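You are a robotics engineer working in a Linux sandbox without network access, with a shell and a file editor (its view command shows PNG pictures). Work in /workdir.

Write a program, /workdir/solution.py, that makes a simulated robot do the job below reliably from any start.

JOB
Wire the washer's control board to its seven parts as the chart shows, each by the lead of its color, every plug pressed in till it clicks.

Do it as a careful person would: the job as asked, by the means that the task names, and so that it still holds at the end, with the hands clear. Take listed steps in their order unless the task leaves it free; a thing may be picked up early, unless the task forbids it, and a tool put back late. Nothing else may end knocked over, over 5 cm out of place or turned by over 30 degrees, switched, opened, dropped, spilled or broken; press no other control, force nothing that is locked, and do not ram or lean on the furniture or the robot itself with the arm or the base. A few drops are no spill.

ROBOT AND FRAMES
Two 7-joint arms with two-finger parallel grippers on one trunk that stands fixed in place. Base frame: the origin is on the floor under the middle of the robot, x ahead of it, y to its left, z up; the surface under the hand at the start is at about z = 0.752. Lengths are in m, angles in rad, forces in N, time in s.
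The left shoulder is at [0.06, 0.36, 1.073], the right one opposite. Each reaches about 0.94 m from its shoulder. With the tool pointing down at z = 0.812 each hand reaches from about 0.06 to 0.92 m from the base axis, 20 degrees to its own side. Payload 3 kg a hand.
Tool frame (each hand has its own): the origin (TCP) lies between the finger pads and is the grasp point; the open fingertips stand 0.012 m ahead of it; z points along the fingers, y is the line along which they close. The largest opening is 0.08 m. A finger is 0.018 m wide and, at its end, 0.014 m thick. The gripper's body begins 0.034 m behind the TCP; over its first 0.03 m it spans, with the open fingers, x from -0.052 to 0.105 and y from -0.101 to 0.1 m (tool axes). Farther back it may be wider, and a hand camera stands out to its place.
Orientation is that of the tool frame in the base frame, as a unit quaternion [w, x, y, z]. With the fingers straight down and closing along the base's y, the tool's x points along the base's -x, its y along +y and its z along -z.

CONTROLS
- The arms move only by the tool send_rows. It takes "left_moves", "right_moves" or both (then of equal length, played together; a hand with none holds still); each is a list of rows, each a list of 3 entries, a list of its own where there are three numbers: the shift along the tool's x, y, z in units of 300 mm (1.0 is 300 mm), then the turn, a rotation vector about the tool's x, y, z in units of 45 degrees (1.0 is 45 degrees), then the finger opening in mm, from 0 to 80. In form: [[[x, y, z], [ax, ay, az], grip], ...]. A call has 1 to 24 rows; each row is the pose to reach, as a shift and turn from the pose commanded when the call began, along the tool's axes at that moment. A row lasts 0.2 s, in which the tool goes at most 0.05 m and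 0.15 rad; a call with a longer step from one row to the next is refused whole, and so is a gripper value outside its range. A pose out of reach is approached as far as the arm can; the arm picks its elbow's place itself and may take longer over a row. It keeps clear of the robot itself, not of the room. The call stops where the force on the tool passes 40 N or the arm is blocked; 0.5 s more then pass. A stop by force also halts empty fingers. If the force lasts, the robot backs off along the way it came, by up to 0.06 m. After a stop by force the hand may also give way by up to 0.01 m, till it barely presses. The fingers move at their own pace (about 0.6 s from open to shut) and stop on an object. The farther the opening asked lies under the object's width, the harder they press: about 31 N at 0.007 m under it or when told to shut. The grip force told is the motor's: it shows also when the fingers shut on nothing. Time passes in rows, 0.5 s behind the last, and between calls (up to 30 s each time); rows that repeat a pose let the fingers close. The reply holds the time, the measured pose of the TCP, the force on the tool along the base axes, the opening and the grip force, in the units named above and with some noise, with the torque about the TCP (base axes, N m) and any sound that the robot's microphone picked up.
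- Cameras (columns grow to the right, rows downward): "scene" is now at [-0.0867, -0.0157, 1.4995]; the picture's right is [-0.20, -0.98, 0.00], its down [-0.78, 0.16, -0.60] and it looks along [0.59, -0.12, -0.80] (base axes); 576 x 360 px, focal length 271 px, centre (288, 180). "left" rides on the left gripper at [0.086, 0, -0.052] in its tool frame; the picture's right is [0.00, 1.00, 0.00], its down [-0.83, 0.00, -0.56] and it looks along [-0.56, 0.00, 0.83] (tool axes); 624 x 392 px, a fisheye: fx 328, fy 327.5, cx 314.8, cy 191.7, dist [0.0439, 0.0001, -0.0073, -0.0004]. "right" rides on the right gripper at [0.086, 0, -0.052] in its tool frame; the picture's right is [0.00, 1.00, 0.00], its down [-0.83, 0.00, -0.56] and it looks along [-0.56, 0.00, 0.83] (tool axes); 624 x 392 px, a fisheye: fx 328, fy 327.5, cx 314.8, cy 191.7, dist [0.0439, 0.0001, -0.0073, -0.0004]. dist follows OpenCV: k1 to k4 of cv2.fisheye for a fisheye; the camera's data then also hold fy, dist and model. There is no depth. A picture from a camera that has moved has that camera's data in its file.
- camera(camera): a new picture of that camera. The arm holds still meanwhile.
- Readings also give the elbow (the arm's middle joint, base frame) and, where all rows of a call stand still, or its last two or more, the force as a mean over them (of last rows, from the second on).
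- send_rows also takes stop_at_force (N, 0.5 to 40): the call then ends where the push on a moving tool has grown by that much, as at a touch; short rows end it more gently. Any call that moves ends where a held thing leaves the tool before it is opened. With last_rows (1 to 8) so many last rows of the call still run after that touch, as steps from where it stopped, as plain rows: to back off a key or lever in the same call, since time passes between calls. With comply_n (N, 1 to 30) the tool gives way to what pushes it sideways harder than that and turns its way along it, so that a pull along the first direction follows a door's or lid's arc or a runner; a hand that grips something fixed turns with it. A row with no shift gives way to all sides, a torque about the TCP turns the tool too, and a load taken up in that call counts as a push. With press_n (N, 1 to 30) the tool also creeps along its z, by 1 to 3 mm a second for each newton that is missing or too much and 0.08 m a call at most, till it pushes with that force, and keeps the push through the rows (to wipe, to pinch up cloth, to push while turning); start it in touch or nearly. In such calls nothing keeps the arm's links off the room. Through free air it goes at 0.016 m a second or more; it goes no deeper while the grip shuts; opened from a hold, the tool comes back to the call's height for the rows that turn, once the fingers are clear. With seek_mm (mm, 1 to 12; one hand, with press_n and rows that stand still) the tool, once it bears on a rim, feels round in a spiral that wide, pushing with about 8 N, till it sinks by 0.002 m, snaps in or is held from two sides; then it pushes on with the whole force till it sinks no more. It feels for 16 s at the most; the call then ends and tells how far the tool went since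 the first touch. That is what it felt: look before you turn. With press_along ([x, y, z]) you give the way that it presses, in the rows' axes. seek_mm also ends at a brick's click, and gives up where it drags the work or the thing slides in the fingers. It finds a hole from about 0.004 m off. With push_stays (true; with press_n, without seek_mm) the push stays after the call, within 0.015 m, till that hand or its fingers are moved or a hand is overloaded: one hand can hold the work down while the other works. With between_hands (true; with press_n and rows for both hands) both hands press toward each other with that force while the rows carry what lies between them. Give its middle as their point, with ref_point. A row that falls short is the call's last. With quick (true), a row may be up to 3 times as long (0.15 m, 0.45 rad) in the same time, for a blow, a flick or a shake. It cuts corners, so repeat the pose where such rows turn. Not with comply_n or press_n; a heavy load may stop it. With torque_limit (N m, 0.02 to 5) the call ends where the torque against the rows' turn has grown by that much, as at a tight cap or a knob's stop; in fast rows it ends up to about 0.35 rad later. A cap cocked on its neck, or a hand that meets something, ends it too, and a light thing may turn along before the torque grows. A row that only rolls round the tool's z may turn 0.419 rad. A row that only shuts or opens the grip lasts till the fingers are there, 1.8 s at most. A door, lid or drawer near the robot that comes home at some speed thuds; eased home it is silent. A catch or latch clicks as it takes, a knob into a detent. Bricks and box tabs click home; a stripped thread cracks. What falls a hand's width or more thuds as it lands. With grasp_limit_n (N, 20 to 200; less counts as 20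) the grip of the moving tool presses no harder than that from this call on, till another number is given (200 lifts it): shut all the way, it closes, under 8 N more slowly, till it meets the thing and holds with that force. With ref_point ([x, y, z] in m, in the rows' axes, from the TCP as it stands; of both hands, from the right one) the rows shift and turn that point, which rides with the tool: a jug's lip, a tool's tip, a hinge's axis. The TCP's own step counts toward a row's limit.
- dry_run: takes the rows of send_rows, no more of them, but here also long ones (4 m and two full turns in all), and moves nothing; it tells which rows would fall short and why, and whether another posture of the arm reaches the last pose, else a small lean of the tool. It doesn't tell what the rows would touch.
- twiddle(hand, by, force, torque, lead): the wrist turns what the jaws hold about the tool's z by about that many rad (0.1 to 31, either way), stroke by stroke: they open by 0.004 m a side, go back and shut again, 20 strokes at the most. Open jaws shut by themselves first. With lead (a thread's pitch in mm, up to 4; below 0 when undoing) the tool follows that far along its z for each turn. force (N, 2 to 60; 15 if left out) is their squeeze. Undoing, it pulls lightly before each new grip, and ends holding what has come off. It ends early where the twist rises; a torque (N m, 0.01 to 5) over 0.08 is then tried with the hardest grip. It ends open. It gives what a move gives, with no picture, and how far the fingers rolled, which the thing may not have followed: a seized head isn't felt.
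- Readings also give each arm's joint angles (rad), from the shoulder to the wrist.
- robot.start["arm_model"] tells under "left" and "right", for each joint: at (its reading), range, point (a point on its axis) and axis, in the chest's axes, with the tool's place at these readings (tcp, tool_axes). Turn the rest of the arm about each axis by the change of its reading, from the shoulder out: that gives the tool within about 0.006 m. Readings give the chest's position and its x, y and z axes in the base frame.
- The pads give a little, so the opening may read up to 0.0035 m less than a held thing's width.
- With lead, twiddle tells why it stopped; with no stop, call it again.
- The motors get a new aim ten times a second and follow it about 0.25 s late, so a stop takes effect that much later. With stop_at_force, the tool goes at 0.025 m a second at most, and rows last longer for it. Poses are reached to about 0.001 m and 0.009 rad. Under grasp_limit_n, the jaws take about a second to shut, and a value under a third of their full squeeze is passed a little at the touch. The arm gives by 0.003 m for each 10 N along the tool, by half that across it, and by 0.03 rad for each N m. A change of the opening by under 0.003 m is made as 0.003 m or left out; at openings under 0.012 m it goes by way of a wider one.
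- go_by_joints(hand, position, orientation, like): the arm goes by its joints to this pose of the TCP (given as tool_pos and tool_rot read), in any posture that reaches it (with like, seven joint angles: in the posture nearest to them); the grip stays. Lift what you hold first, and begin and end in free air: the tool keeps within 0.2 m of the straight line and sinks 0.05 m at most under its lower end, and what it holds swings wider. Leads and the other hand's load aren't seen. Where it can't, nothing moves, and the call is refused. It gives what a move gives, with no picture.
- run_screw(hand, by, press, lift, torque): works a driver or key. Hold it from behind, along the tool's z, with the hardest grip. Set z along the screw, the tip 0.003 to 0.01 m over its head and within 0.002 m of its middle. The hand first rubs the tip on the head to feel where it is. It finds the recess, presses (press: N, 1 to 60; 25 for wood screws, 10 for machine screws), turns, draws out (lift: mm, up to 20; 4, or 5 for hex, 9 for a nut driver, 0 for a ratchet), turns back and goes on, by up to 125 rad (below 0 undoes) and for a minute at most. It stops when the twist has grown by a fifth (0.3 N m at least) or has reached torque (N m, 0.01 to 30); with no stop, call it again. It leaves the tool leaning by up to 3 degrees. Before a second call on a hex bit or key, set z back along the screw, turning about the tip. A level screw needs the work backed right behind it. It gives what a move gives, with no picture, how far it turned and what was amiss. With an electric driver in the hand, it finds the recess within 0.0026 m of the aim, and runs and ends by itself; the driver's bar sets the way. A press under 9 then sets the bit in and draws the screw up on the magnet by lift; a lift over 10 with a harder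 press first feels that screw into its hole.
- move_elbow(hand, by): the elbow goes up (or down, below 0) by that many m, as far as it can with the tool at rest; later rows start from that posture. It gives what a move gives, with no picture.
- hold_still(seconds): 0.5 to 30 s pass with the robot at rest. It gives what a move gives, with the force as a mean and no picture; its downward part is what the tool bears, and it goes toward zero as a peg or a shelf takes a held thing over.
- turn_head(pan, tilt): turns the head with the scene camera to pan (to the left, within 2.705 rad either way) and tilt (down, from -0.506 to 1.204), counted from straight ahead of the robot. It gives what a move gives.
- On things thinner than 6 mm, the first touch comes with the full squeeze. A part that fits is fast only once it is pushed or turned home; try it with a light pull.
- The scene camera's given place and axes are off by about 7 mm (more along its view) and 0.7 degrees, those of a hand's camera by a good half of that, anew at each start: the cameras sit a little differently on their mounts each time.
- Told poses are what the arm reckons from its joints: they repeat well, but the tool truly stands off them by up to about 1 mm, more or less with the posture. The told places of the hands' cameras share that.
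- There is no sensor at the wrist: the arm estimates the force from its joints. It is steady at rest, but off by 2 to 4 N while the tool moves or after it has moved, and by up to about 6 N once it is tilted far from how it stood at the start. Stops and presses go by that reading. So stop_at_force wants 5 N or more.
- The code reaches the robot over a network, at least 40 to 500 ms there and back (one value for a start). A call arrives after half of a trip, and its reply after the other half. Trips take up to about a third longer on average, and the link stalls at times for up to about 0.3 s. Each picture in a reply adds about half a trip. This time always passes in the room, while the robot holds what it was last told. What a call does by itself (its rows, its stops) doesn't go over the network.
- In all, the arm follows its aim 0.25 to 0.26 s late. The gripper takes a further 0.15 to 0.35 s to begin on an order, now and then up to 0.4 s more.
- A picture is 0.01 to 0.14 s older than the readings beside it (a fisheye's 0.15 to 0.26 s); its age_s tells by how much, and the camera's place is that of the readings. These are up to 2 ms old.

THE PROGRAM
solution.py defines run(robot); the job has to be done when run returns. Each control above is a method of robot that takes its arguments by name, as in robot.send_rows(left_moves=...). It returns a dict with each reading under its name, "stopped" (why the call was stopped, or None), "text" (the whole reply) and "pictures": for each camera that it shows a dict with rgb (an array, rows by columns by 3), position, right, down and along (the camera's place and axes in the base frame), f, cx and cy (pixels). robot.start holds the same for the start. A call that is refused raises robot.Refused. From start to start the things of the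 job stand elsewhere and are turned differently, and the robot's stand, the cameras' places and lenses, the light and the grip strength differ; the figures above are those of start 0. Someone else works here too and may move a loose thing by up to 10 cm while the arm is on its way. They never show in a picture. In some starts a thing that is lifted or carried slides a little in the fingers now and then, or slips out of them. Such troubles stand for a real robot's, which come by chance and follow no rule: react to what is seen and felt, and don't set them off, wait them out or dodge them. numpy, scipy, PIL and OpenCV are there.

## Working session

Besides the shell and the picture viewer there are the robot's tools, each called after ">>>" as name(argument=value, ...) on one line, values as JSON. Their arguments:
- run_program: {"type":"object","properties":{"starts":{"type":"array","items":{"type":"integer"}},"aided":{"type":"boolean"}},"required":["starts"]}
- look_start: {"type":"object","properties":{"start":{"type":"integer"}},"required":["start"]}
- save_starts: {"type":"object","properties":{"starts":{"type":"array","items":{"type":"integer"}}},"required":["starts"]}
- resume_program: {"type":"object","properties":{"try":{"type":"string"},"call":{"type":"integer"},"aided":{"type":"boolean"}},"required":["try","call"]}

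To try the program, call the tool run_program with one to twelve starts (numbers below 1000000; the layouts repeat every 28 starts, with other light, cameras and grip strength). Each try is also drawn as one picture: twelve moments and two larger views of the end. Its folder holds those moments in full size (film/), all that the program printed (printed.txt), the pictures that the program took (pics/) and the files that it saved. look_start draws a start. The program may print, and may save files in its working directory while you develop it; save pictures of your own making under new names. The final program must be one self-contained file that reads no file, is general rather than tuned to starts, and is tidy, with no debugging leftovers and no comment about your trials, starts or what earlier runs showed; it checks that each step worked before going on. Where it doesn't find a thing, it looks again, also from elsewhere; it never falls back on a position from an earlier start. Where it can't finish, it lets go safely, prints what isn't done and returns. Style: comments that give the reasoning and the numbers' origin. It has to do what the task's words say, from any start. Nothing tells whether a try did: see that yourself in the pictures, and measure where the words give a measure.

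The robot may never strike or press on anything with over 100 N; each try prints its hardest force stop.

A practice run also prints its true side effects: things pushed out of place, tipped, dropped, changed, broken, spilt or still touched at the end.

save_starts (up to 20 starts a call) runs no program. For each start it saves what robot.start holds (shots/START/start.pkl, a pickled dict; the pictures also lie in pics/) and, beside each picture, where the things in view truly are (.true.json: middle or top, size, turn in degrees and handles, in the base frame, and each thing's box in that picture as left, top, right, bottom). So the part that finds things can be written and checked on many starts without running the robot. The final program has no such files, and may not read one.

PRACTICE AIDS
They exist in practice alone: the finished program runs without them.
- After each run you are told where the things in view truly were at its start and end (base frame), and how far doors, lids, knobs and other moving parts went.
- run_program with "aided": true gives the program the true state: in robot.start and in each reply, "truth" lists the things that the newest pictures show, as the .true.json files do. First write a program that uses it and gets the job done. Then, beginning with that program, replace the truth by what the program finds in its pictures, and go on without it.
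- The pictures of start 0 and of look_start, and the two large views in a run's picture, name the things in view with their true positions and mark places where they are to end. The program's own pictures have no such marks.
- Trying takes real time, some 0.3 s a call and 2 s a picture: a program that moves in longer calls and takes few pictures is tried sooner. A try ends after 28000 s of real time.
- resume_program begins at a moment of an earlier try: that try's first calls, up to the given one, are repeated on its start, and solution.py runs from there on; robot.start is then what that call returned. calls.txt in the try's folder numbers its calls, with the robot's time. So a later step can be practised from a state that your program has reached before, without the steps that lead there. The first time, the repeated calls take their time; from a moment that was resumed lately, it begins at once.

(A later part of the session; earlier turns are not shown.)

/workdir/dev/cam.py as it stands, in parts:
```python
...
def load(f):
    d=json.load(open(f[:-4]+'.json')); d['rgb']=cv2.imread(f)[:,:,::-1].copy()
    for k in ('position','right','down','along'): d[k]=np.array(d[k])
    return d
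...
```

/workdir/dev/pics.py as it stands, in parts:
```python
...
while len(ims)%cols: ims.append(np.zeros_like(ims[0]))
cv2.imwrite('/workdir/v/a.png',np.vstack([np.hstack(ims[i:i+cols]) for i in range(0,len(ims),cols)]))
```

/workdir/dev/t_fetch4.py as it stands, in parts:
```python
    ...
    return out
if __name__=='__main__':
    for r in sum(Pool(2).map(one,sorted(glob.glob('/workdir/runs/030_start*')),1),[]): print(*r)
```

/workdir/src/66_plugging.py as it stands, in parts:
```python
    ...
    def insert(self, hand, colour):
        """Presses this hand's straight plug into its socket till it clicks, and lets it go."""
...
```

View /workdir/runs/034_start2028/film.png

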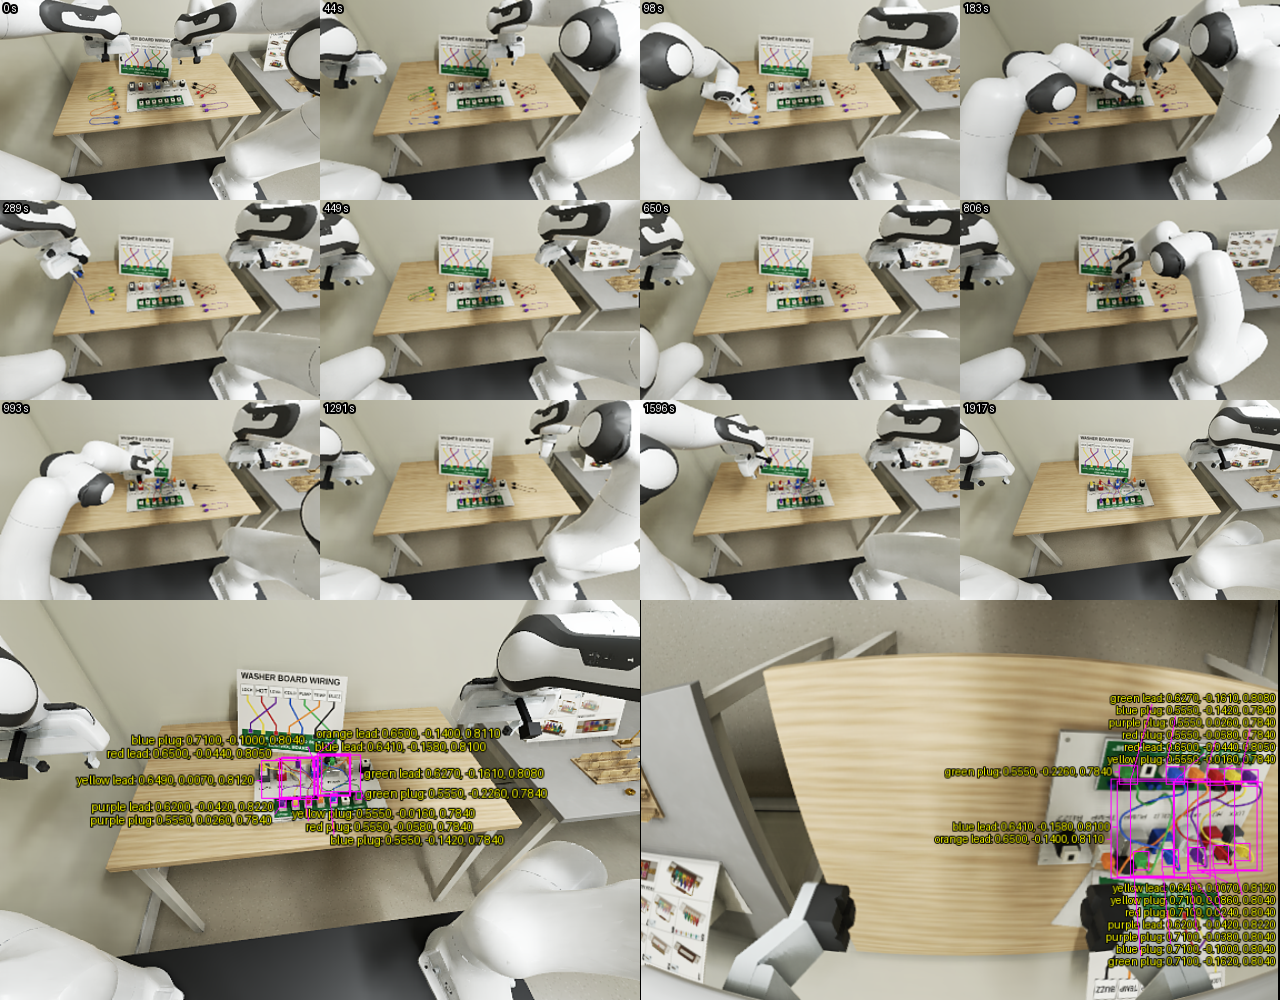

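```bash
cd /workdir && awk '$2>1280 && $2<1480' runs/034_start2028/calls.txt | awk '{printf "%s:%s:%s ", $1,$2,substr($4,1,4)} END{print ""}'; ls runs/034_start2028/pics/*.png | sed 's/.*\///' | sort -n | tr '\n' ' ' | cut -c1400-; cat runs/034_start2028/pics/005_scene.json | head -30
```

```text
699:1280.2:send 700:1283.7:send 701:1285.1:send 702:1287.6:send 703:1289.2:send 704:1291.5:send 705:1295.2:send 706:1297.7:send 707:1298.0:came 708:1300.9:send 709:1301.1:came 710:1305.7:send 711:1305.9:came 712:1309.2:send 713:1309.4:came 714:1312.2:send 715:1312.5:came 716:1317.2:send 717:1317.5:came 718:1321.0:send 719:1322.5:send 720:1326.3:send 721:1327.8:send 722:1329.3:send 723:1334.0:send 724:1338.8:send 725:1343.5:send 726:1348.2:send 727:1350.5:send 728:1352.4:send 729:1354.7:send 730:1356.9:send 731:1360.4:send 732:1362.5:send 733:1364.0:send 734:1365.6:send 735:1367.3:send 736:1370.9:send 737:1372.0:send 738:1374.1:send 739:1374.4:came 740:1376.9:send 741:1378.1:send 742:1381.6:send 743:1381.8:came 744:1383.0:send 745:1386.3:send 746:1389.2:send 747:1389.4:came 748:1390.7:send 749:1391.8:send 750:1394.6:send 751:1395.7:send 752:1396.9:send 753:1399.9:send 754:1400.2:came 755:1403.0:send 756:1403.2:came 757:1407.8:send 758:1408.1:came 759:1411.5:send 760:1411.7:came 761:1414.5:send 762:1414.7:came 763:1419.3:send 764:1419.5:came 765:1421.7:send 766:1425.2:send 767:1427.5:send 768:1427.7:came 769:1430.5:send 770:1430.7:came 771:1435.4:send 772:1435.5:came 773:1438.9:send 774:1439.1:came 775:1441.9:send 776:1442.1:came 777:1446.7:send 778:1446.9:came 779:1449.0:send 780:1451.8:send 781:1455.0:send 782:1455.2:came 783:1458.5:send 784:1461.2:send 785:1461.4:came 786:1464.1:send 787:1466.0:send 788:1469.3:send 789:1469.5:came 790:1470.7:send 791:1471.9:go_b 792:1475.2:send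 793:1478.1:send 794:1478.3:came 795:1479.6:send 
right.png 777_right.png 779_right.png 781_right.png 804_right.png 808_left.png 812_right.png 819_left.png 821_left.png 823_left.png 825_left.png 827_left.png 829_left.png 833_right.png 835_right.png 838_right.png 840_right.png 842_right.png 844_right.png 848_left.png 851_right.png 855_left.png 860_right.png 867_right.png 869_right.png 871_right.png 873_right.png 875_right.png 877_right.png 882_left.png 884_left.png 886_left.png 888_left.png 890_left.png 892_left.png 896_left.png 900_right.png 904_left.png 908_right.png 915_left.png 917_left.png 919_left.png 921_left.png 923_left.png 926_left.png 931_right.png 933_right.png 935_right.png 937_right.png 939_right.png 941_right.png 945_left.png 948_right.png 952_left.png 956_right.png 963_right.png 965_right.png 967_right.png 969_right.png 971_right.png 974_right.png 978_left.png 980_left.png 982_left.png 984_left.png 986_left.png 988_left.png 993_left.png 996_right.png 1000_left.png 1004_right.png 1011_left.png 1013_left.png 1015_left.png 1017_left.png 1019_left.png 1022_left.png 1027_right.png 1029_right.png 1031_right.png 1033_right.png 1035_right.png 1037_right.png 1041_left.png 1044_right.png 1048_left.png 1052_right.png 1059_left.png 1061_left.png 1063_left.png 1065_left.png 1067_left.png 1069_left.png 1075_right.png 1077_right.png 1079_right.png 1088_right.png 1090_right.png 1092_right.png 1094_right.png 1096_right.png 1098_right.png 
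{"position": [-0.0817, -0.0105, 1.5048], "right": [-0.1272, -0.9919, 0.0], "down": [-0.7525, 0.0965, -0.6515], "along": [0.6462, -0.0829, -0.7586], "f": 260.7, "cx": 288.0, "cy": 180.0, "age_s": 0.109}
```

```bash
cd /workdir && cat > dev/tp.py <<'E'
# tp.py RUN t0 t1 [cols scale]: the pictures taken in that span of robot time
import sys,glob,cv2,json,numpy as np
def index(run):
    fs=sorted([f for f in glob.glob(f'/workdir/runs/{run}/pics/*.png') if not f.split('/')[-1].startswith('000')],key=lambda f:int(f.split('/')[-1].split('_')[0]))
    cs=[l.split() for l in open(f'/workdir/runs/{run}/calls.txt')]; cs=[(int(c[0]),float(c[1])) for c in cs if c[3]=='camera']
    assert len(fs)==len(cs),(len(fs),len(cs)); return [(n,t,f) for (n,t),f in zip(cs,fs)]
if __name__=='__main__':
    run,t0,t1=sys.argv[1],float(sys.argv[2]),float(sys.argv[3]); cols=int(sys.argv[4]) if len(sys.argv)>4 else 0; sc=float(sys.argv[5]) if len(sys.argv)>5 else .7
    ims=[]
    for n,t,f in index(run):
        if t0<=t<=t1:
            j=json.load(open(f[:-3]+'json')); print(n,t,f.split('/')[-1][:-4],np.round(j['position'],2),end=' | ')
            im=cv2.resize(cv2.imread(f)[::-1,::-1].copy(),None,fx=sc,fy=sc,interpolation=cv2.INTER_AREA); cv2.putText(im,f'#{n} {t:.0f}s {f.split("_")[-1][0]}',(3,14),0,.5,(255,0,255),1); ims.append(im)
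    if cols:
        while len(ims)%cols: ims.append(np.zeros_like(ims[0]))
        cv2.imwrite('/workdir/v/a.png',np.vstack([np.hstack(ims[i:i+cols]) for i in range(0,len(ims),cols)]))
E
python3 dev/tp.py 034_start2028 1180 1385 0; python3 dev/tp.py 034_start2028 1290 1385 3 .8 >/dev/null
```

```text
663 1209.2 725_right [ 0.54 -0.43  1.15] | 666 1215.7 728_right [ 0.71 -0.37  0.91] | 675 1231.8 738_right [ 0.54 -0.43  1.15] | 678 1238.1 741_right [ 0.68 -0.35  0.91] | 687 1254.6 750_right [ 0.53 -0.24  1.11] | 689 1257.6 752_right [ 0.58 -0.33  1.07] | 691 1262.5 754_right [ 0.58 -0.09  1.07] | 693 1266.7 756_right [ 0.53 -0.41  1.12] | 695 1270.5 758_right [ 0.58 -0.5   1.07] | 697 1275.3 760_right [ 0.58 -0.26  1.07] | 707 1298.0 771_right [ 0.53 -0.24  1.11] | 709 1301.1 773_right [ 0.58 -0.33  1.07] | 711 1305.9 775_right [ 0.58 -0.09  1.07] | 713 1309.4 777_right [ 0.53 -0.41  1.11] | 715 1312.5 779_right [ 0.58 -0.5   1.07] | 717 1317.5 781_right [ 0.58 -0.26  1.07] | 739 1374.4 804_right [ 0.54 -0.43  1.15] | 743 1381.8 808_left [ 0.57 -0.04  1.07] | 
```

View /workdir/v/a.png

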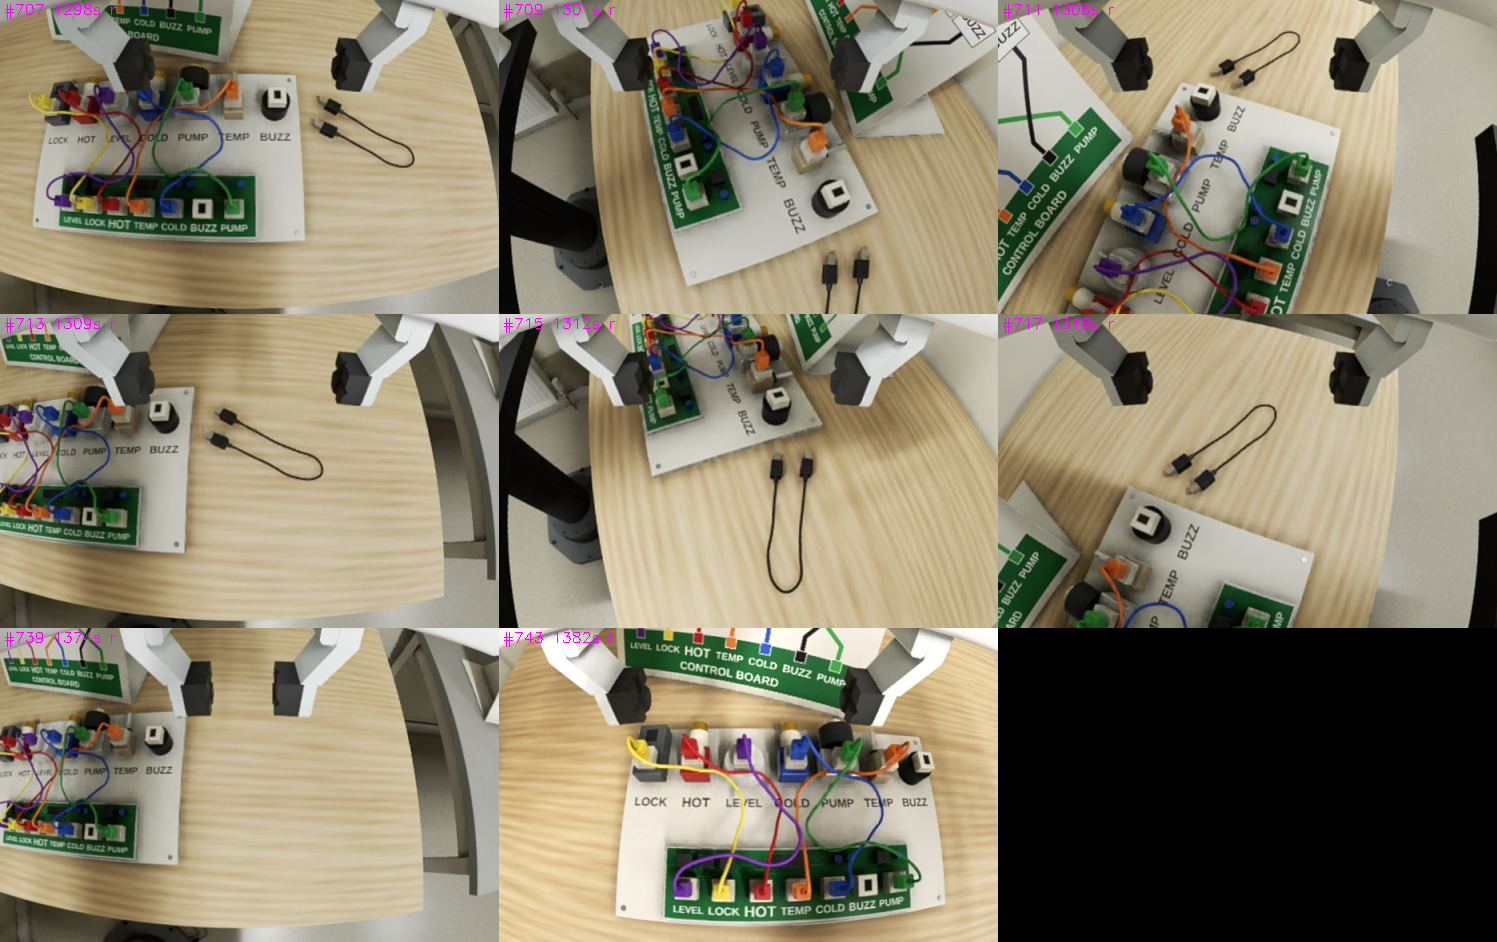

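```bash
cd /workdir && awk '$2>1200 && $2<1300' runs/034_start2028/calls.txt | awk '{printf "%s:%s:%s ", $1,$2,substr($4,1,4)} END{print ""}'; python3 dev/tp.py 034_start2028 1200 1240 2 1.1 >/dev/null; cat dev/off.py; cat src/40_plug.py src/30_colour.py
```

```text
656:1200.7:send 657:1201.8:send 658:1203.0:go_b 659:1204.3:go_b 660:1205.6:go_b 661:1206.8:go_b 662:1209.0:send 663:1209.2:came 664:1213.9:send 665:1215.4:send 666:1215.7:came 667:1216.9:send 668:1218.0:send 669:1220.1:send 670:1221.6:send 671:1223.1:send 672:1225.2:send 673:1229.6:send 674:1231.6:send 675:1231.8:came 676:1236.3:send 677:1237.9:send 678:1238.1:came 679:1239.3:send 680:1240.7:send 681:1242.7:send 682:1244.2:send 683:1245.8:send 684:1247.9:send 685:1251.9:send 686:1254.4:send 687:1254.6:came 688:1257.4:send 689:1257.6:came 690:1262.3:send 691:1262.5:came 692:1266.5:send 693:1266.7:came 694:1270.3:send 695:1270.5:came 696:1275.2:send 697:1275.3:came 698:1278.7:send 699:1280.2:send 700:1283.7:send 701:1285.1:send 702:1287.6:send 703:1289.2:send 704:1291.5:send 705:1295.2:send 706:1297.7:send 707:1298.0:came 
# offline loader of the src modules
import glob,json,sys,time,pickle,os
exec(''.join(open(f).read() for f in sorted(glob.glob('/workdir/src/*.py'))))
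np.set_printoptions(precision=4,suppress=True,linewidth=170)
def raw(f):
    d=json.load(open(f[:-4]+'.json')); d['rgb']=cv2.imread(f)[:,:,::-1].copy(); return d
def survey9(s):
    D=f'runs/009_start{s}/pics/'
    panel=find_panel(Picture(raw(D+'000_scene.png')))
    files={h:sorted(glob.glob(D+f'*_{h}.png'))[1:] for h in HANDS}
    views={h:[Picture(raw(f)) for f in files[h][:5]] for h in HANDS}
    panel,mounts,rms=calibrate(views,panel)
    white={h:white_of(views[h][0],panel) for h in HANDS}
    return panel,mounts,rms,white,{h:[Picture(raw(f),mounts[h],white[h]) for f in files[h]] for h in HANDS}
def truth(s):
    out={}
    for c in ['scene','left','right']:
        for t in json.load(open(f'shots/{s%28}/pics/000_{c}.true.json'))['things']:
            if 'plug' in t['name']: out[tuple(t['centre'])]=t['name'].split()[0]
    return out
S9=[4,7,10,11,14,23,27]
def get9(s):
    v,mounts,white=pickle.load(open('/workdir/dev/cal9.pkl','rb'))[s]
    D=f'/workdir/runs/009_start{s}/pics/'
    return Panel(*v),{h:[Picture(raw(f),mounts[h],white[h]) for f in sorted(glob.glob(D+f'*_{h}.png'))[1:]] for h in HANDS}
def draw(im,pic,pose,sc=1,col=(0,255,255)):
    "im: BGR image scaled by sc, unflipped"
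    def box(hx,hy,z0,z1):
        C=np.array([[x,y,z] for x in(-hx,hx) for y in(-hy,hy) for z in(z0,z1)])
        uv=(pic.project(pose.point(C))+.5)*sc-.5
        for i in range(8):
            for b in(1,2,4):
                if not i&b: cv2.line(im,tuple((uv[i]*16).astype(int).tolist()),tuple((uv[i|b]*16).astype(int).tolist()),col,1,cv2.LINE_AA,4)
    box(BODY/2,BODY/2,-BODY_LENGTH,0); box(NOSE_WIDE/2,NOSE_NARROW/2,0,NOSE_LENGTH); box(0,0,-BODY_LENGTH-.008,-BODY_LENGTH)
def crop(pic,pose,size=220,metres=0.07,extra=()):
    c=pose.point([0,0,-.008]); uv=pic.project(c); px=metres*pic.focal[0]/np.linalg.norm(c-pic.place); sc=size/px
    im=cv2.resize(pic.data['rgb'][:,:,::-1].copy(),None,fx=sc,fy=sc,interpolation=cv2.INTER_CUBIC)
    draw(im,pic,pose,sc)
    for e in extra: draw(im,pic,e,sc,(255,0,255))
    return cv2.getRectSubPix(im,(size,size),tuple((uv*sc).tolist()))[::-1,::-1].copy()
def sheet(ims,cols,f='/workdir/v/a.png'):
    ims=list(ims)
    while len(ims)%cols: ims.append(np.zeros_like(ims[0]))
    cv2.imwrite(f,np.vstack([np.hstack(ims[i:i+cols]) for i in range(0,len(ims),cols)]))
def tool_of(pic):
    st=pickle.load(open('/workdir/shots/0/start.pkl','rb')); q=st['right_tool_rot']
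    T=Pose(st['right_tool_pos'],Rotation.from_quat(np.roll(q,-1)).as_matrix()); C=Pose(*Picture(st['pictures']['right']).told)
    return Pose(*pic.told)@(C.inverse()@T)


# ---------------------------------------------------------------------------- plugs

class Pose:
    """A place and axes in space; or many of them, stacked along the first index."""

    def __init__(self, place, axes):
        self.place, self.axes = np.asarray(place, float), np.asarray(axes, float)

    def __matmul__(self, inner):
        return Pose(self.place + (self.axes @ inner.place[..., None])[..., 0], self.axes @ inner.axes)

    def inverse(self):
        return Pose(-self.place @ self.axes, self.axes.T)

    def point(self, local):
        return self.place + np.asarray(local, float) @ self.axes.T

    def shifted(self, by):
        return Pose(self.place + by, self.axes)

    def first(self):
        return Pose(self.place[0], self.axes[0])


def plug_edges():
    """Points along the coloured edges of a plug, as arrays: the point, the normals of the two
    faces that meet there, the radius of the rounding and the length that the point stands for."""
    rows, rounding = [], 0.0008
    half, middle = np.array([BODY, BODY, BODY_LENGTH]) / 2 - rounding, -Z * BODY_LENGTH / 2
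    for a, b, along in ((X, Y, Z), (Y, Z, X), (Z, X, Y)):
        for n, m in ((a, b), (a, -b), (-a, b), (-a, -b)):
            rows += [(middle + (n + m + along * t) * half, n, m, rounding, along @ half / 2)
                     for t in (-0.8, -0.3, 0.3, 0.8)]
    for n, m in ((X, Y), (X, -Y), (-X, Y), (-X, -Y)):       # the boot, and the cable's straight start
        rows += [(-Z * (BODY_LENGTH + back), n, m, radius, 0.004)
                 for back, radius in ((0.002, 0.003), (0.006, 0.0025), (0.011, 0.0017))]
    return [np.array(column) for column in zip(*rows)]


EDGES = plug_edges()


def outline_score(views, plugs, width):
    """For each of many plug poses: how well its outline has the colour inside and not outside,
    from 0 to 1. views are pairs of a picture and its likeness; width is the tolerance in m."""
    points, n, m, radius, length = EDGES
    total = 0.0
    for picture, like in views:
        sight = ((picture.place - plugs.place)[:, None] @ plugs.axes) - points
        k, e = np.nonzero(((sight * n).sum(-1) > 0) != ((sight * m).sum(-1) > 0))      # on the outline
        distance = np.linalg.norm(sight[k, e], axis=-1)
        out = np.cross(np.cross(n, m)[e], sight[k, e]) / distance[:, None]
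        weight = np.linalg.norm(out, axis=-1) * length[e]
        out = unit(out * np.sign((out * (n + m)[e]).sum(-1, keepdims=True)))
        # Under 1.5 pixels the lens's blur decides, not the tolerance.
        step = np.maximum(width, 1.5 * distance / picture.focal[0])
        offsets = radius[e, None] + np.array([-1, -0.4, 0.4, 1]) * step[:, None]
        offsets = np.where(radius[e, None] > 0.001, np.maximum(offsets, 0), offsets)   # stay within the thin boot
        local = points[e, None] + offsets[..., None] * out[:, None]
        probes = plugs.place[k, None] + local @ plugs.axes[k].transpose(0, 2, 1)
        contrast = picture.at(probes, like) @ [0.5, 0.5, -0.5, -0.5]
        total = total + np.bincount(k, weight * contrast) / np.bincount(k, weight)
    return total / len(views)


def fit_plug(views, poses, start, spread, trust=0.0):
    """The best of the poses(parameters) near start, as (pose, score, parameters). With trust,
    parameters one spread from the start have to score that much better."""
    def score(values, done):
        penalty = trust * np.square((values - start) / spread).sum(-1)
        return outline_score(views, poses(values), 0.005 * 0.16 ** done) - penalty

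    best = search(score, start, spread, 14, 150)[None]
    return poses(best).first(), outline_score(views, poses(best), 0.003)[0], best[0]


def loose(values):
    """Plugs in any pose, by the body's middle, the roll and the lean (about x and y) from nose down."""
    axes = turn(np.insert(values[:, 4:], 2, 0, 1)) @ turn(values[:, 3:4] * Z) @ attitude(0, 0)
    return Pose(values[:, :3] + axes[..., 2] * BODY_LENGTH / 2, axes)


def gripped(values):
    """Plugs between the pads, in the tool frame: x and z of the front face, and the slant."""
    return Pose(np.insert(values[:, :2], 1, 0, 1), turn(values[:, 2:] * Y))


LOOSE_SPREAD = np.array([0.003, 0.003, 0.003, 0.3, 0.15, 0.15])


def loose_plug(views, places):
    """The plug whose body shows in all views near one of these places, as fit_plug gives it."""
    def blobs(picture, like):
        size = int(0.014 * picture.focal[0] / np.linalg.norm(places.mean(0) - picture.place))
        return picture.at(places, cv2.blur(like, (size, size)) - 0.7 * cv2.blur(like, (3 * size, 3 * size)))

    middle = places[np.min([blobs(*view) for view in views], 0).argmax()]
    # A body's outline is much alike from several sides, so the fit starts from all round.
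    headings = rad(np.arange(0, 360, 45))
    leans = [(0, 0)] + [(lean * np.cos(a), lean * np.sin(a)) for lean in (0.75, 1.45) for a in headings]
    fits = [fit_plug(views, loose, np.r_[middle, roll, lean], LOOSE_SPREAD) for lean in leans for roll in rad([0, 45])]
    return max(fits, key=lambda fit: fit[1])


def lying_plugs(picture, colour, panel, xs, ys):
    """The plugs of this colour that lie within the grid xs, ys (1 mm apart), best first."""
    like, grid = likeness(picture, colour), level_grid(xs, ys, panel.table + 0.01)
    seen = picture.at(grid, like) * picture.shows(grid)
    # A body fills a 13 mm square, which no cable does, and leaves most of a 41 mm square free.
    blobs = cv2.blur(seen, (13, 13)) - np.maximum(cv2.blur(seen, (41, 41)) - 0.3, 0) * 2
    found = []
    for _ in range(6):
        i, j = np.unravel_index(blobs.argmax(), blobs.shape)
        if blobs[i, j] < 0.55:
            break
        near = np.s_[max(i - 14, 0):i + 15, max(j - 14, 0):j + 15]
        x, y, _ = np.average(grid[near].reshape(-1, 3), 0, np.maximum(blobs[near] - 0.5, 0).ravel())
        blobs[near] = 0
        headings = np.array([[x, y, a] for a in rad(np.arange(0, 360, 10))])
        start = headings[outline_score([(picture, like)], panel.lying(headings), 0.004).argmax()]
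        fits = [fit_plug([(picture, like)], panel.lying, start + [0, 0, flip], [0.002, 0.002, 0.15])
                for flip in (0, np.pi)]
        _, score, values = max(fits, key=lambda fit: fit[1])
        if score > 0.45 and all(np.linalg.norm(values[:2] - other[:2]) > 0.012 for _, other in found):
            found.append((score, values))
    return [values for _, values in sorted(found, key=lambda plug: -plug[0])]


def tangles(picture, colour, panel, ends, others):
    """How badly lifting each of a lead's lying plugs would drag the other leads along.

    0: nothing lies on this lead. 1: from this end, the cable passes over another before it dives
    under one, so lifting undoes half of their clasp. 2: it dives first, and would wind the other
    round itself. A cable that dives shows as two pieces in the picture."""
    step, corner = 0.0005, np.mean([end[:2] for end in ends], 0) - 0.2
    grid = level_grid(corner[0] + step * np.arange(800), corner[1] + step * np.arange(800), panel.table + 0.003)

    def pieces(of):
        mask = (picture.at(grid, cable_likeness(picture, of)) > 0.4) & picture.shows(grid)
        _, labels, stats, _ = cv2.connectedComponentsWithStats(np.uint8(mask))
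        return labels * (stats[labels, cv2.CC_STAT_AREA] > 200)     # under 14 mm of cable is noise

    labels = pieces(colour)
    own = [labels[i - 8:i + 8, j - 8:j + 8].max()
           for i, j in (np.clip((end[:2] - corner) / step, 8, 792).astype(int) for end in ends)]
    if len(own) == 2 and own[0] == own[1] > 0:
        return [0, 0]
    theirs = [pieces(other) for other in others]
    beside = [cv2.dilate(np.uint8(labels == piece), np.ones((7, 7))) > 0 for piece in own]
    return [1 if any(len(set(other[near]) - {0}) > 1 for other in theirs) else 2 for near in beside]


def strands(picture, colour):
    """An image that is 1 on cables of this colour, but not within a finger's breadth of their plugs.
    Seen from 0.3 m, a pixel is a millimetre: a cable is 4 wide and a plug 16."""
    like = cable_likeness(picture, colour)
    plugs = cv2.erode(likeness(picture, colour), np.ones((9, 9)))
    return cv2.morphologyEx(like, cv2.MORPH_TOPHAT, np.ones((9, 9))) * (cv2.dilate(plugs, np.ones((41, 41))) < 0.5)


def cable_points(pictures, bare, panel, colour):
    """Points in space at which all the pictures show a cable of this colour. The panel has lettering
    and parts in the leads' colours; its bare pictures from the same places rule them out."""
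    thin = [strands(picture, colour) for picture in pictures]
    pixels = np.argwhere(thin[0] > 0.5)[:, ::-1]
    points = np.concatenate([pictures[0].at_height(pixels, z) for z in panel.origin[2] + np.arange(0, 0.11, 0.0015)])
    if len(points) == 0:
        return points
    seen = np.min([p.at(points, t) * p.shows(points) for p, t in zip(pictures, thin)], 0) > 0.5
    fixed = np.max([p.at(points, cv2.dilate(cable_likeness(p, colour), np.ones((5, 5)))) for p in bare], 0) > 0.25
    u, v, _ = panel.local(points).T
    return points[seen & (~fixed | (abs(v) > 0.24) | (u < -0.065))]


def lying_cable(pictures, panel, colour):
    """The same for the table beside the plate. With the height known, one of the pictures may show
    the cable only faintly, as it does from afar."""
    grid = level_grid(np.arange(-0.15, 0.28, 0.001), np.arange(-0.6, 0.6, 0.001), 0.002)
    points = panel.world(grid[abs(grid[..., 1]) > 0.24])
    if colour == "black":           # shadows look black too, and reach 8 mm from the other leads
        for p in pictures:
            coloured = np.max([cable_likeness(p, other) for other in COLOURS if other != colour], 0)
            points = points[p.at(points, cv2.dilate(cv2.blur(coloured, (3, 3)), np.ones((17, 17)))) < 0.5]
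    seen = np.sort([p.at(points, strands(p, colour)) * p.shows(points) for p in pictures], 0)
    return points[(seen[0] > 0.05) & (seen[1] > 0.4)]


# ---------------------------------------------------------------------------- colours

# Per colour: the hues (degrees) where it begins, is sure, is still sure and ends, and the
# saturations where it begins and is sure. The bounds lie halfway to the neighbours; the wooden
# top has a hue of 37 and a saturation up to 0.45. "board" is the green of the control board.
HUES = {"red": (-26, -14, 7, 14, 0.35, 0.6), "orange": (10, 16, 27, 33, 0.45, 0.65),
        "yellow": (42, 49, 62, 72, 0.3, 0.52), "green": (75, 110, 133, 146, 0.22, 0.48),
        "blue": (195, 210, 235, 247, 0.2, 0.5), "purple": (246, 258, 285, 320, 0.2, 0.48),
        "board": (110, 130, 150, 170, 0.25, 0.45)}
COLOURS = ("red", "orange", "yellow", "green", "blue", "purple", "black")


def likeness(picture, colour, vivid=1.0):
    """An image that is 1 where the picture has this colour and 0 where it has not. With a vivid
    over 1, paler shades count too."""
    hue, saturation, value = np.moveaxis(cv2.cvtColor(picture.rgb, cv2.COLOR_RGB2HSV), -1, 0)
    light = value / np.percentile(value, 80)        # the exposure changes from picture to picture
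    if colour == "black":
        return ramp(light / vivid, 0.5, 0.22) * ramp(saturation * light / vivid, 0.16, 0.09)
    begin, sure, last, end, pale, full = HUES[colour]
    hue = (hue - begin) % 360 + begin
    return (ramp(hue, begin, sure) * ramp(hue, end, last) * ramp(saturation * vivid, pale, full)
            * ramp(light, 0.06, 0.14))


def cable_likeness(picture, colour):
    """The lens blurs a thin cable into its ground, which pales black the most."""
    return likeness(picture, colour, vivid=1.7 if colour == "black" else 1.2)
```

View /workdir/v/a.png

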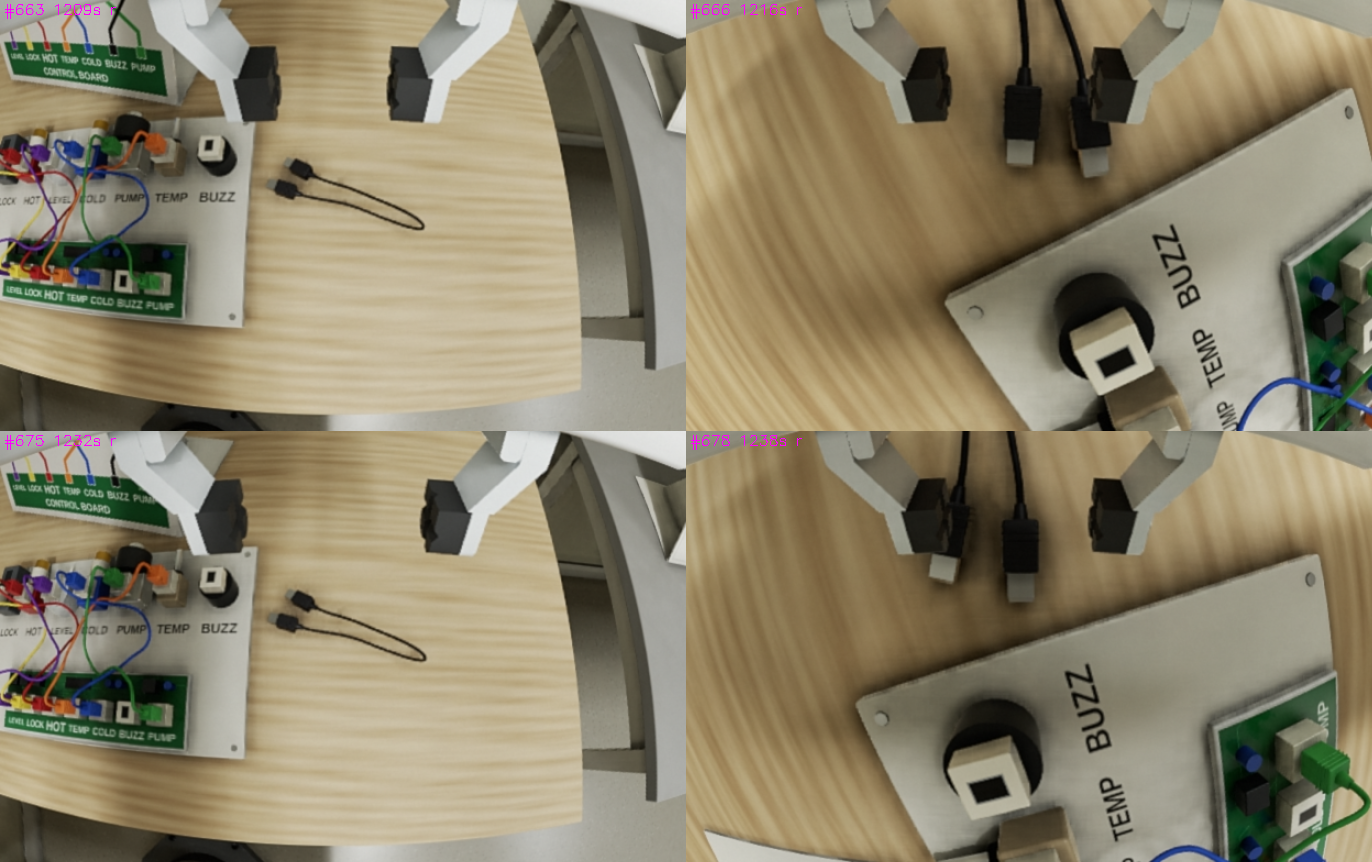

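```bash
cd /workdir && python3 dev/tp.py 034_start2033 700 1750 0 | tr '|' '\n' | awk '{printf "%s:%d:%s(%s) ", $1,$2,substr($3,index($3,"_")+1,1),$NF}' | tr -d ']' | cut -c1-3500
```

```text
424:704:l(1.15) 428:712:l(0.91) 440:735:l(1.36) 441:736:r(1.26) 461:766:r(1.02) 463:769:r(1.02) 466:774:r(0.94) 489:813:l() 490:814:r() 525:882:l(1.16) 529:889:r(1.16) 531:892:r(0.99) 533:893:r(0.98) 535:896:r(0.97) 538:900:r(0.91) 551:924:l(1.26) 552:924:r(1.37) 572:955:l(1.02) 580:964:l(1.02) 587:974:l(0.94) 603:1006:l(1.12) 604:1007:r(1.02) 639:1064:r(1.16) 641:1067:r(0.99) 643:1068:r(0.99) 646:1074:r(0.91) 662:1102:l(1.26) 663:1102:r(1.37) 684:1134:l(1.02) 692:1143:l(1.02) 695:1149:l(0.94) 711:1187:l(1.09) 712:1188:r() 747:1250:r(1.16) 751:1256:l(1.07) 755:1263:r(1.07) 762:1273:r(1.12) 764:1277:r(1.07) 766:1281:r(1.07) 768:1285:r(1.12) 770:1288:r(1.07) 772:1292:r(1.07) 776:1301:l(1.12) 778:1303:l(1.07) 780:1308:l(1.07) 792:1335:l(1.11) 794:1338:l(1.07) 796:1343:l(1.07) 808:1369:l(1.11) 810:1372:l(1.07) 812:1376:l(1.07) 824:1401:l(1.15) 827:1406:r(1.16) 831:1414:l(1.07) 835:1421:r(1.07) 842:1431:r(1.12) 844:1434:r(1.07) 846:1438:r(1.07) 848:1442:r(1.12) 850:1445:r(1.07) 852:1449:r(1.07) 856:1457:l(1.11) 858:1460:l(1.07) 860:1465:l(1.07) 871:1486:l(1.11) 873:1489:l(1.07) 875:1494:l(1.07) 892:1521:l(1.11) 894:1524:l(1.07) 896:1529:l(1.07) 908:1550:l(1.15) 913:1556:r(1.15) 917:1563:l(1.08) 921:1570:r(1.07) 928:1580:l(1.12) 930:1583:l(1.07) 932:1587:l(1.07) 942:1609:l(1.12) 944:1612:l(1.07) 946:1617:l(1.07) 957:1639:l(1.12) 959:1642:l(1.07) 961:1646:l(1.07) 973:1672:r(1.12) 975:1675:r(1.07) 977:1679:r(1.07) 979:1683:r(1.12) 981:1685:r(1.07) 983:1690:r(1.07) 987:1697:l(1.15) 991:1702:r(1.15) 995:1709:l(1.07) 999:1716:r(1.07) 1006:1726:r(1.11) 1008:1729:r(1.07) 1010:1733:r(1.07) 1012:1737:r(1.12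) 1014:1740:r(1.07) 1016:1744:r(1.07) :0:( ) 
```

View /workdir/runs/034_start2033/film.png

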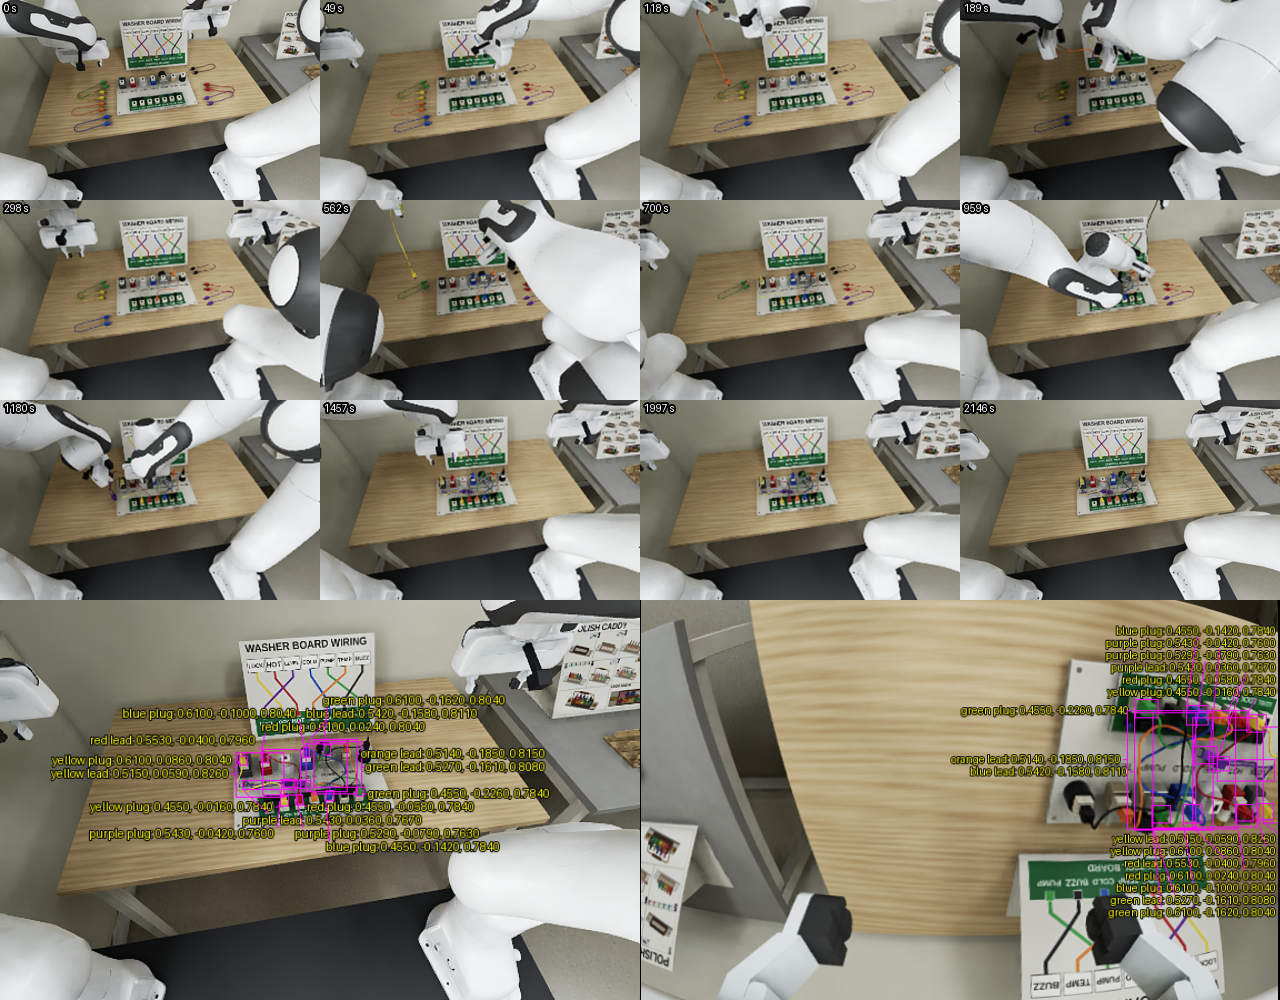

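```bash
cd /workdir && python3 dev/tp.py 034_start2033 1060 1260 3 .8 >/dev/null
```

```text
(no output)
```

View /workdir/v/a.png

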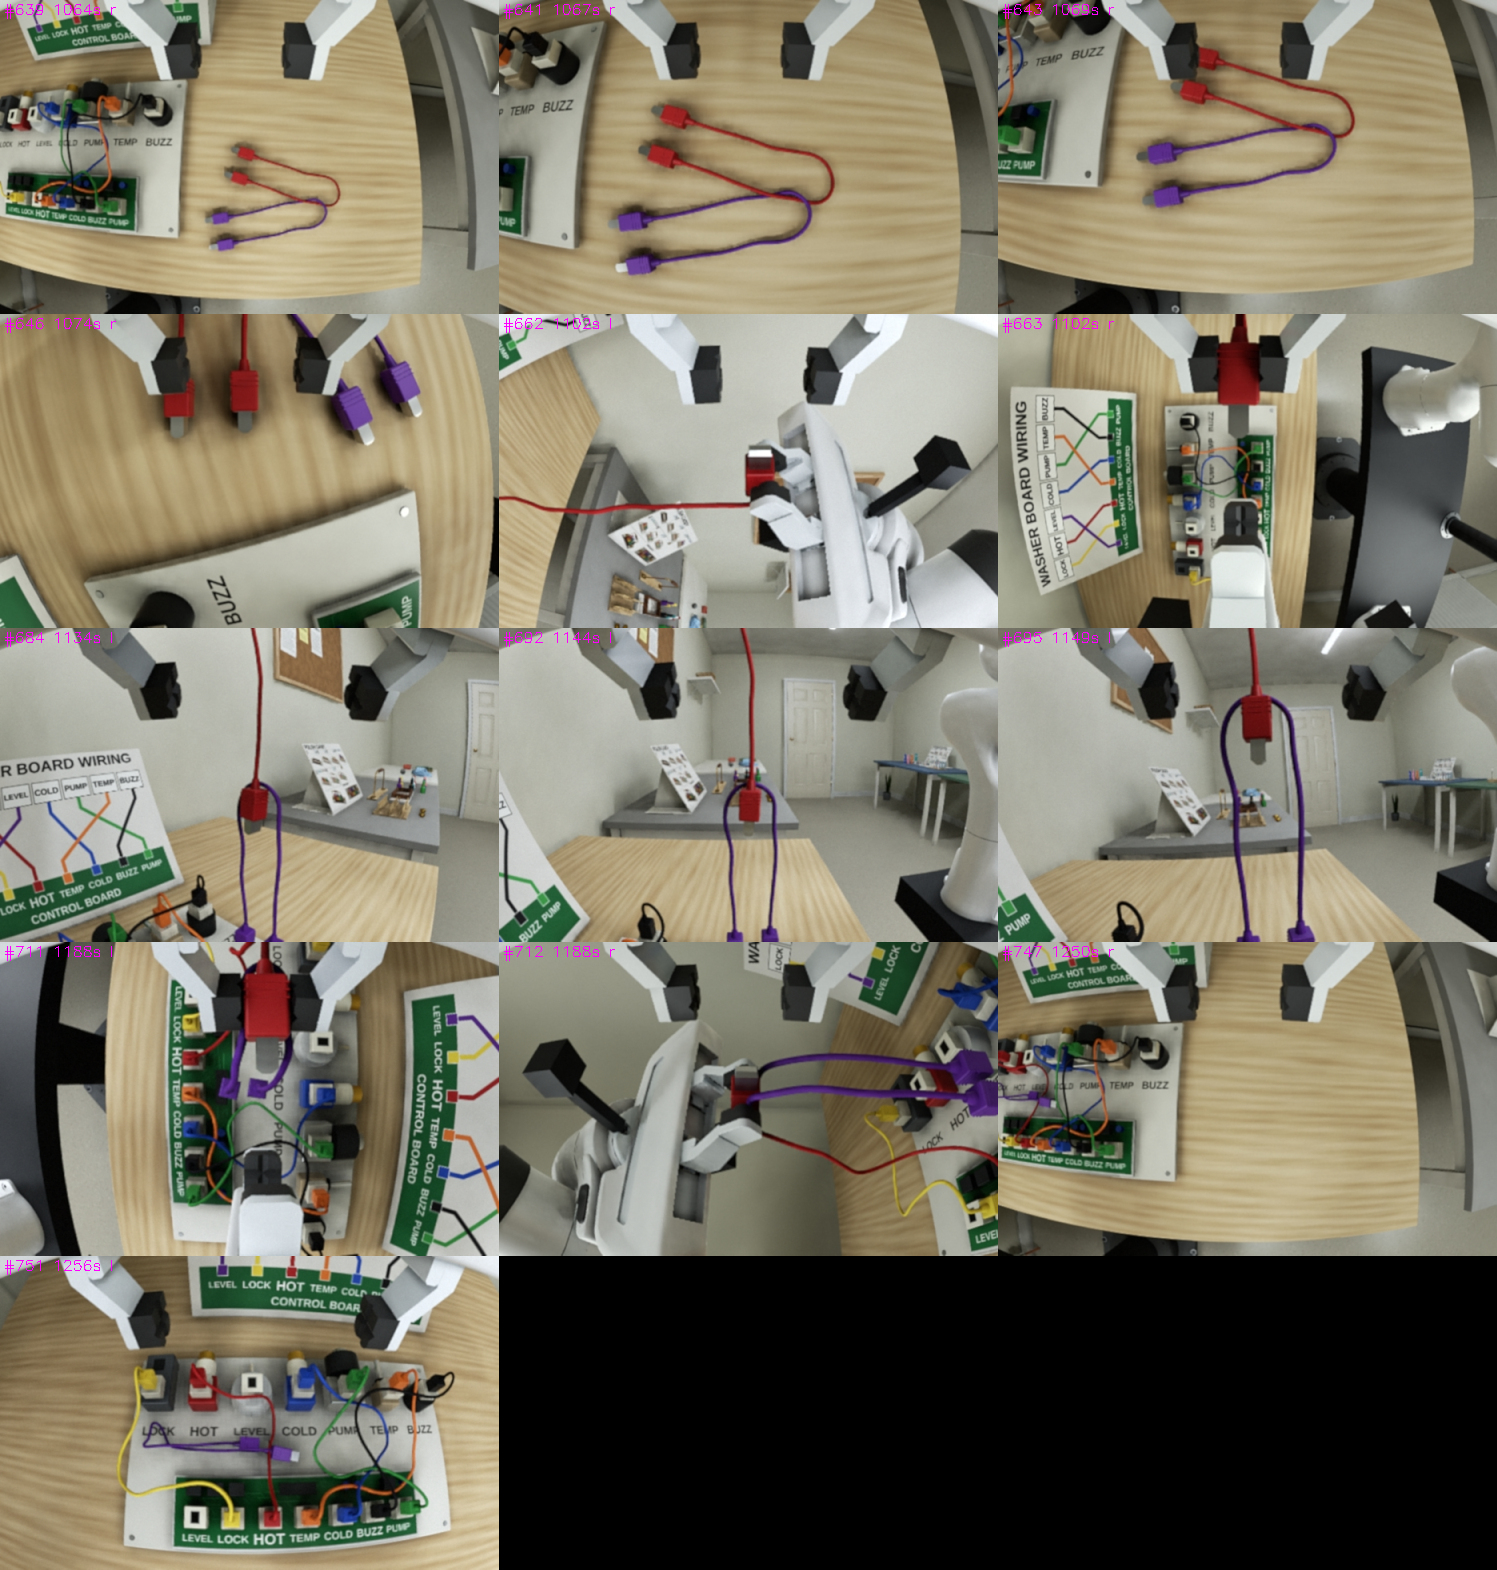

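```bash
cd /workdir && awk '$1>=772 && $1<=968 {printf "%s:%.1f:%s ", $1,$2-p,substr($4,1,1)} {p=$2} END{print ""}' runs/034_start2033/calls.txt; python3 - <<'E'
import sys; sys.path.insert(0,'dev')
from tp import *
I={n:f for n,t,f in index('034_start2033')}
ims=[]
for n in (776,792,808,856,871,892,928,942,957):
    im=cv2.imread(I[n])[::-1,::-1][70:300,200:500]; im=cv2.resize(im,None,fx=1.6,fy=1.6,interpolation=cv2.INTER_CUBIC); cv2.putText(im,str(n),(3,14),0,.5,(255,0,255),1); ims.append(im)
cv2.imwrite('v/a.png',np.vstack([np.hstack(ims[i:i+3]) for i in (0,3,6)]))
E
```

```text
772:0.1:c 773:2.1:s 774:2.7:s 775:3.4:s 776:0.1:c 777:2.7:s 778:0.2:c 779:4.5:s 780:0.1:c 781:5.4:s 782:1.3:s 783:1.5:s 784:3.8:s 785:1.3:s 786:1.4:s 787:2.2:s 788:1.1:g 789:1.5:g 790:3.9:s 791:3.4:s 792:0.2:c 793:2.7:s 794:0.1:c 795:4.6:s 796:0.1:c 797:6.2:s 798:1.1:s 799:1.4:s 800:3.9:s 801:1.4:s 802:1.5:s 803:2.0:s 804:1.1:g 805:1.5:g 806:3.2:s 807:2.8:s 808:0.1:c 809:2.8:s 810:0.1:c 811:4.5:s 812:0.2:c 813:5.3:s 814:1.2:s 815:1.5:s 816:3.8:s 817:1.4:s 818:1.5:s 819:2.0:s 820:1.0:g 821:1.3:g 822:3.4:s 823:2.6:s 824:0.1:c 825:3.1:s 826:1.7:s 827:0.1:c 828:2.2:s 829:1.1:s 830:3.8:s 831:0.1:c 832:1.9:s 833:3.3:s 834:2.6:s 835:0.1:c 836:1.3:s 837:1.0:s 838:2.5:s 839:1.0:s 840:1.1:s 841:2.2:s 842:0.1:c 843:2.8:s 844:0.1:c 845:4.5:s 846:0.2:c 847:3.3:s 848:0.2:c 849:2.7:s 850:0.1:c 851:4.6:s 852:0.1:c 853:2.2:s 854:2.6:s 855:2.9:s 856:0.1:c 857:2.7:s 858:0.1:c 859:4.7:s 860:0.2:c 861:2.6:s 862:1.5:s 863:4.0:s 864:1.3:s 865:1.4:s 866:2.1:s 867:1.1:g 868:1.2:g 869:3.2:s 870:2.8:s 871:0.2:c 872:2.7:s 873:0.1:c 874:4.6:s 875:0.1:c 876:1.8:g 877:1.3:g 878:1.4:s 879:1.5:s 880:3.8:s 881:1.4:s 882:1.3:s 883:2.0:s 884:1.0:g 885:1.2:g 886:1.5:g 887:1.1:g 888:1.1:g 889:1.0:g 890:3.2:s 891:2.8:s 892:0.2:c 893:2.8:s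 894:0.1:c 895:4.7:s 896:0.2:c 897:2.1:s 898:1.4:s 899:4.1:s 900:1.4:s 901:1.7:s 902:2.0:s 903:1.1:g 904:1.1:g 905:1.1:g 906:3.0:s 907:1.9:s 908:0.1:c 909:1.2:g 910:1.2:g 911:1.8:s 912:1.9:s 913:0.1:c 914:2.0:s 915:1.0:s 916:3.2:s 917:0.2:c 918:1.1:s 919:3.0:s 920:2.6:s 921:0.2:c 922:1.2:s 923:1.0:s 924:2.5:s 925:1.0:s 926:1.1:s 927:3.4:s 928:0.1:c 929:2.8:s 930:0.1:c 931:4.6:s 932:0.1:c 933:2.4:s 934:1.5:s 935:4.0:s 936:1.4:s 937:1.4:s 938:2.7:s 939:1.3:g 940:3.0:s 941:3.4:s 942:0.2:c 943:3.5:s 944:0.1:c 945:4.5:s 946:0.2:c 947:1.9:s 948:1.4:s 949:3.9:s 950:1.4:s 951:1.7:s 952:2.1:s 953:1.3:g 954:1.2:g 955:3.2:s 956:3.4:s 957:0.1:c 958:2.7:s 959:0.2:c 960:4.5:s 961:0.2:c 962:6.1:s 963:1.1:s 964:1.5:s 965:3.8:s 966:1.5:s 967:1.4:s 968:1.8:s 
```

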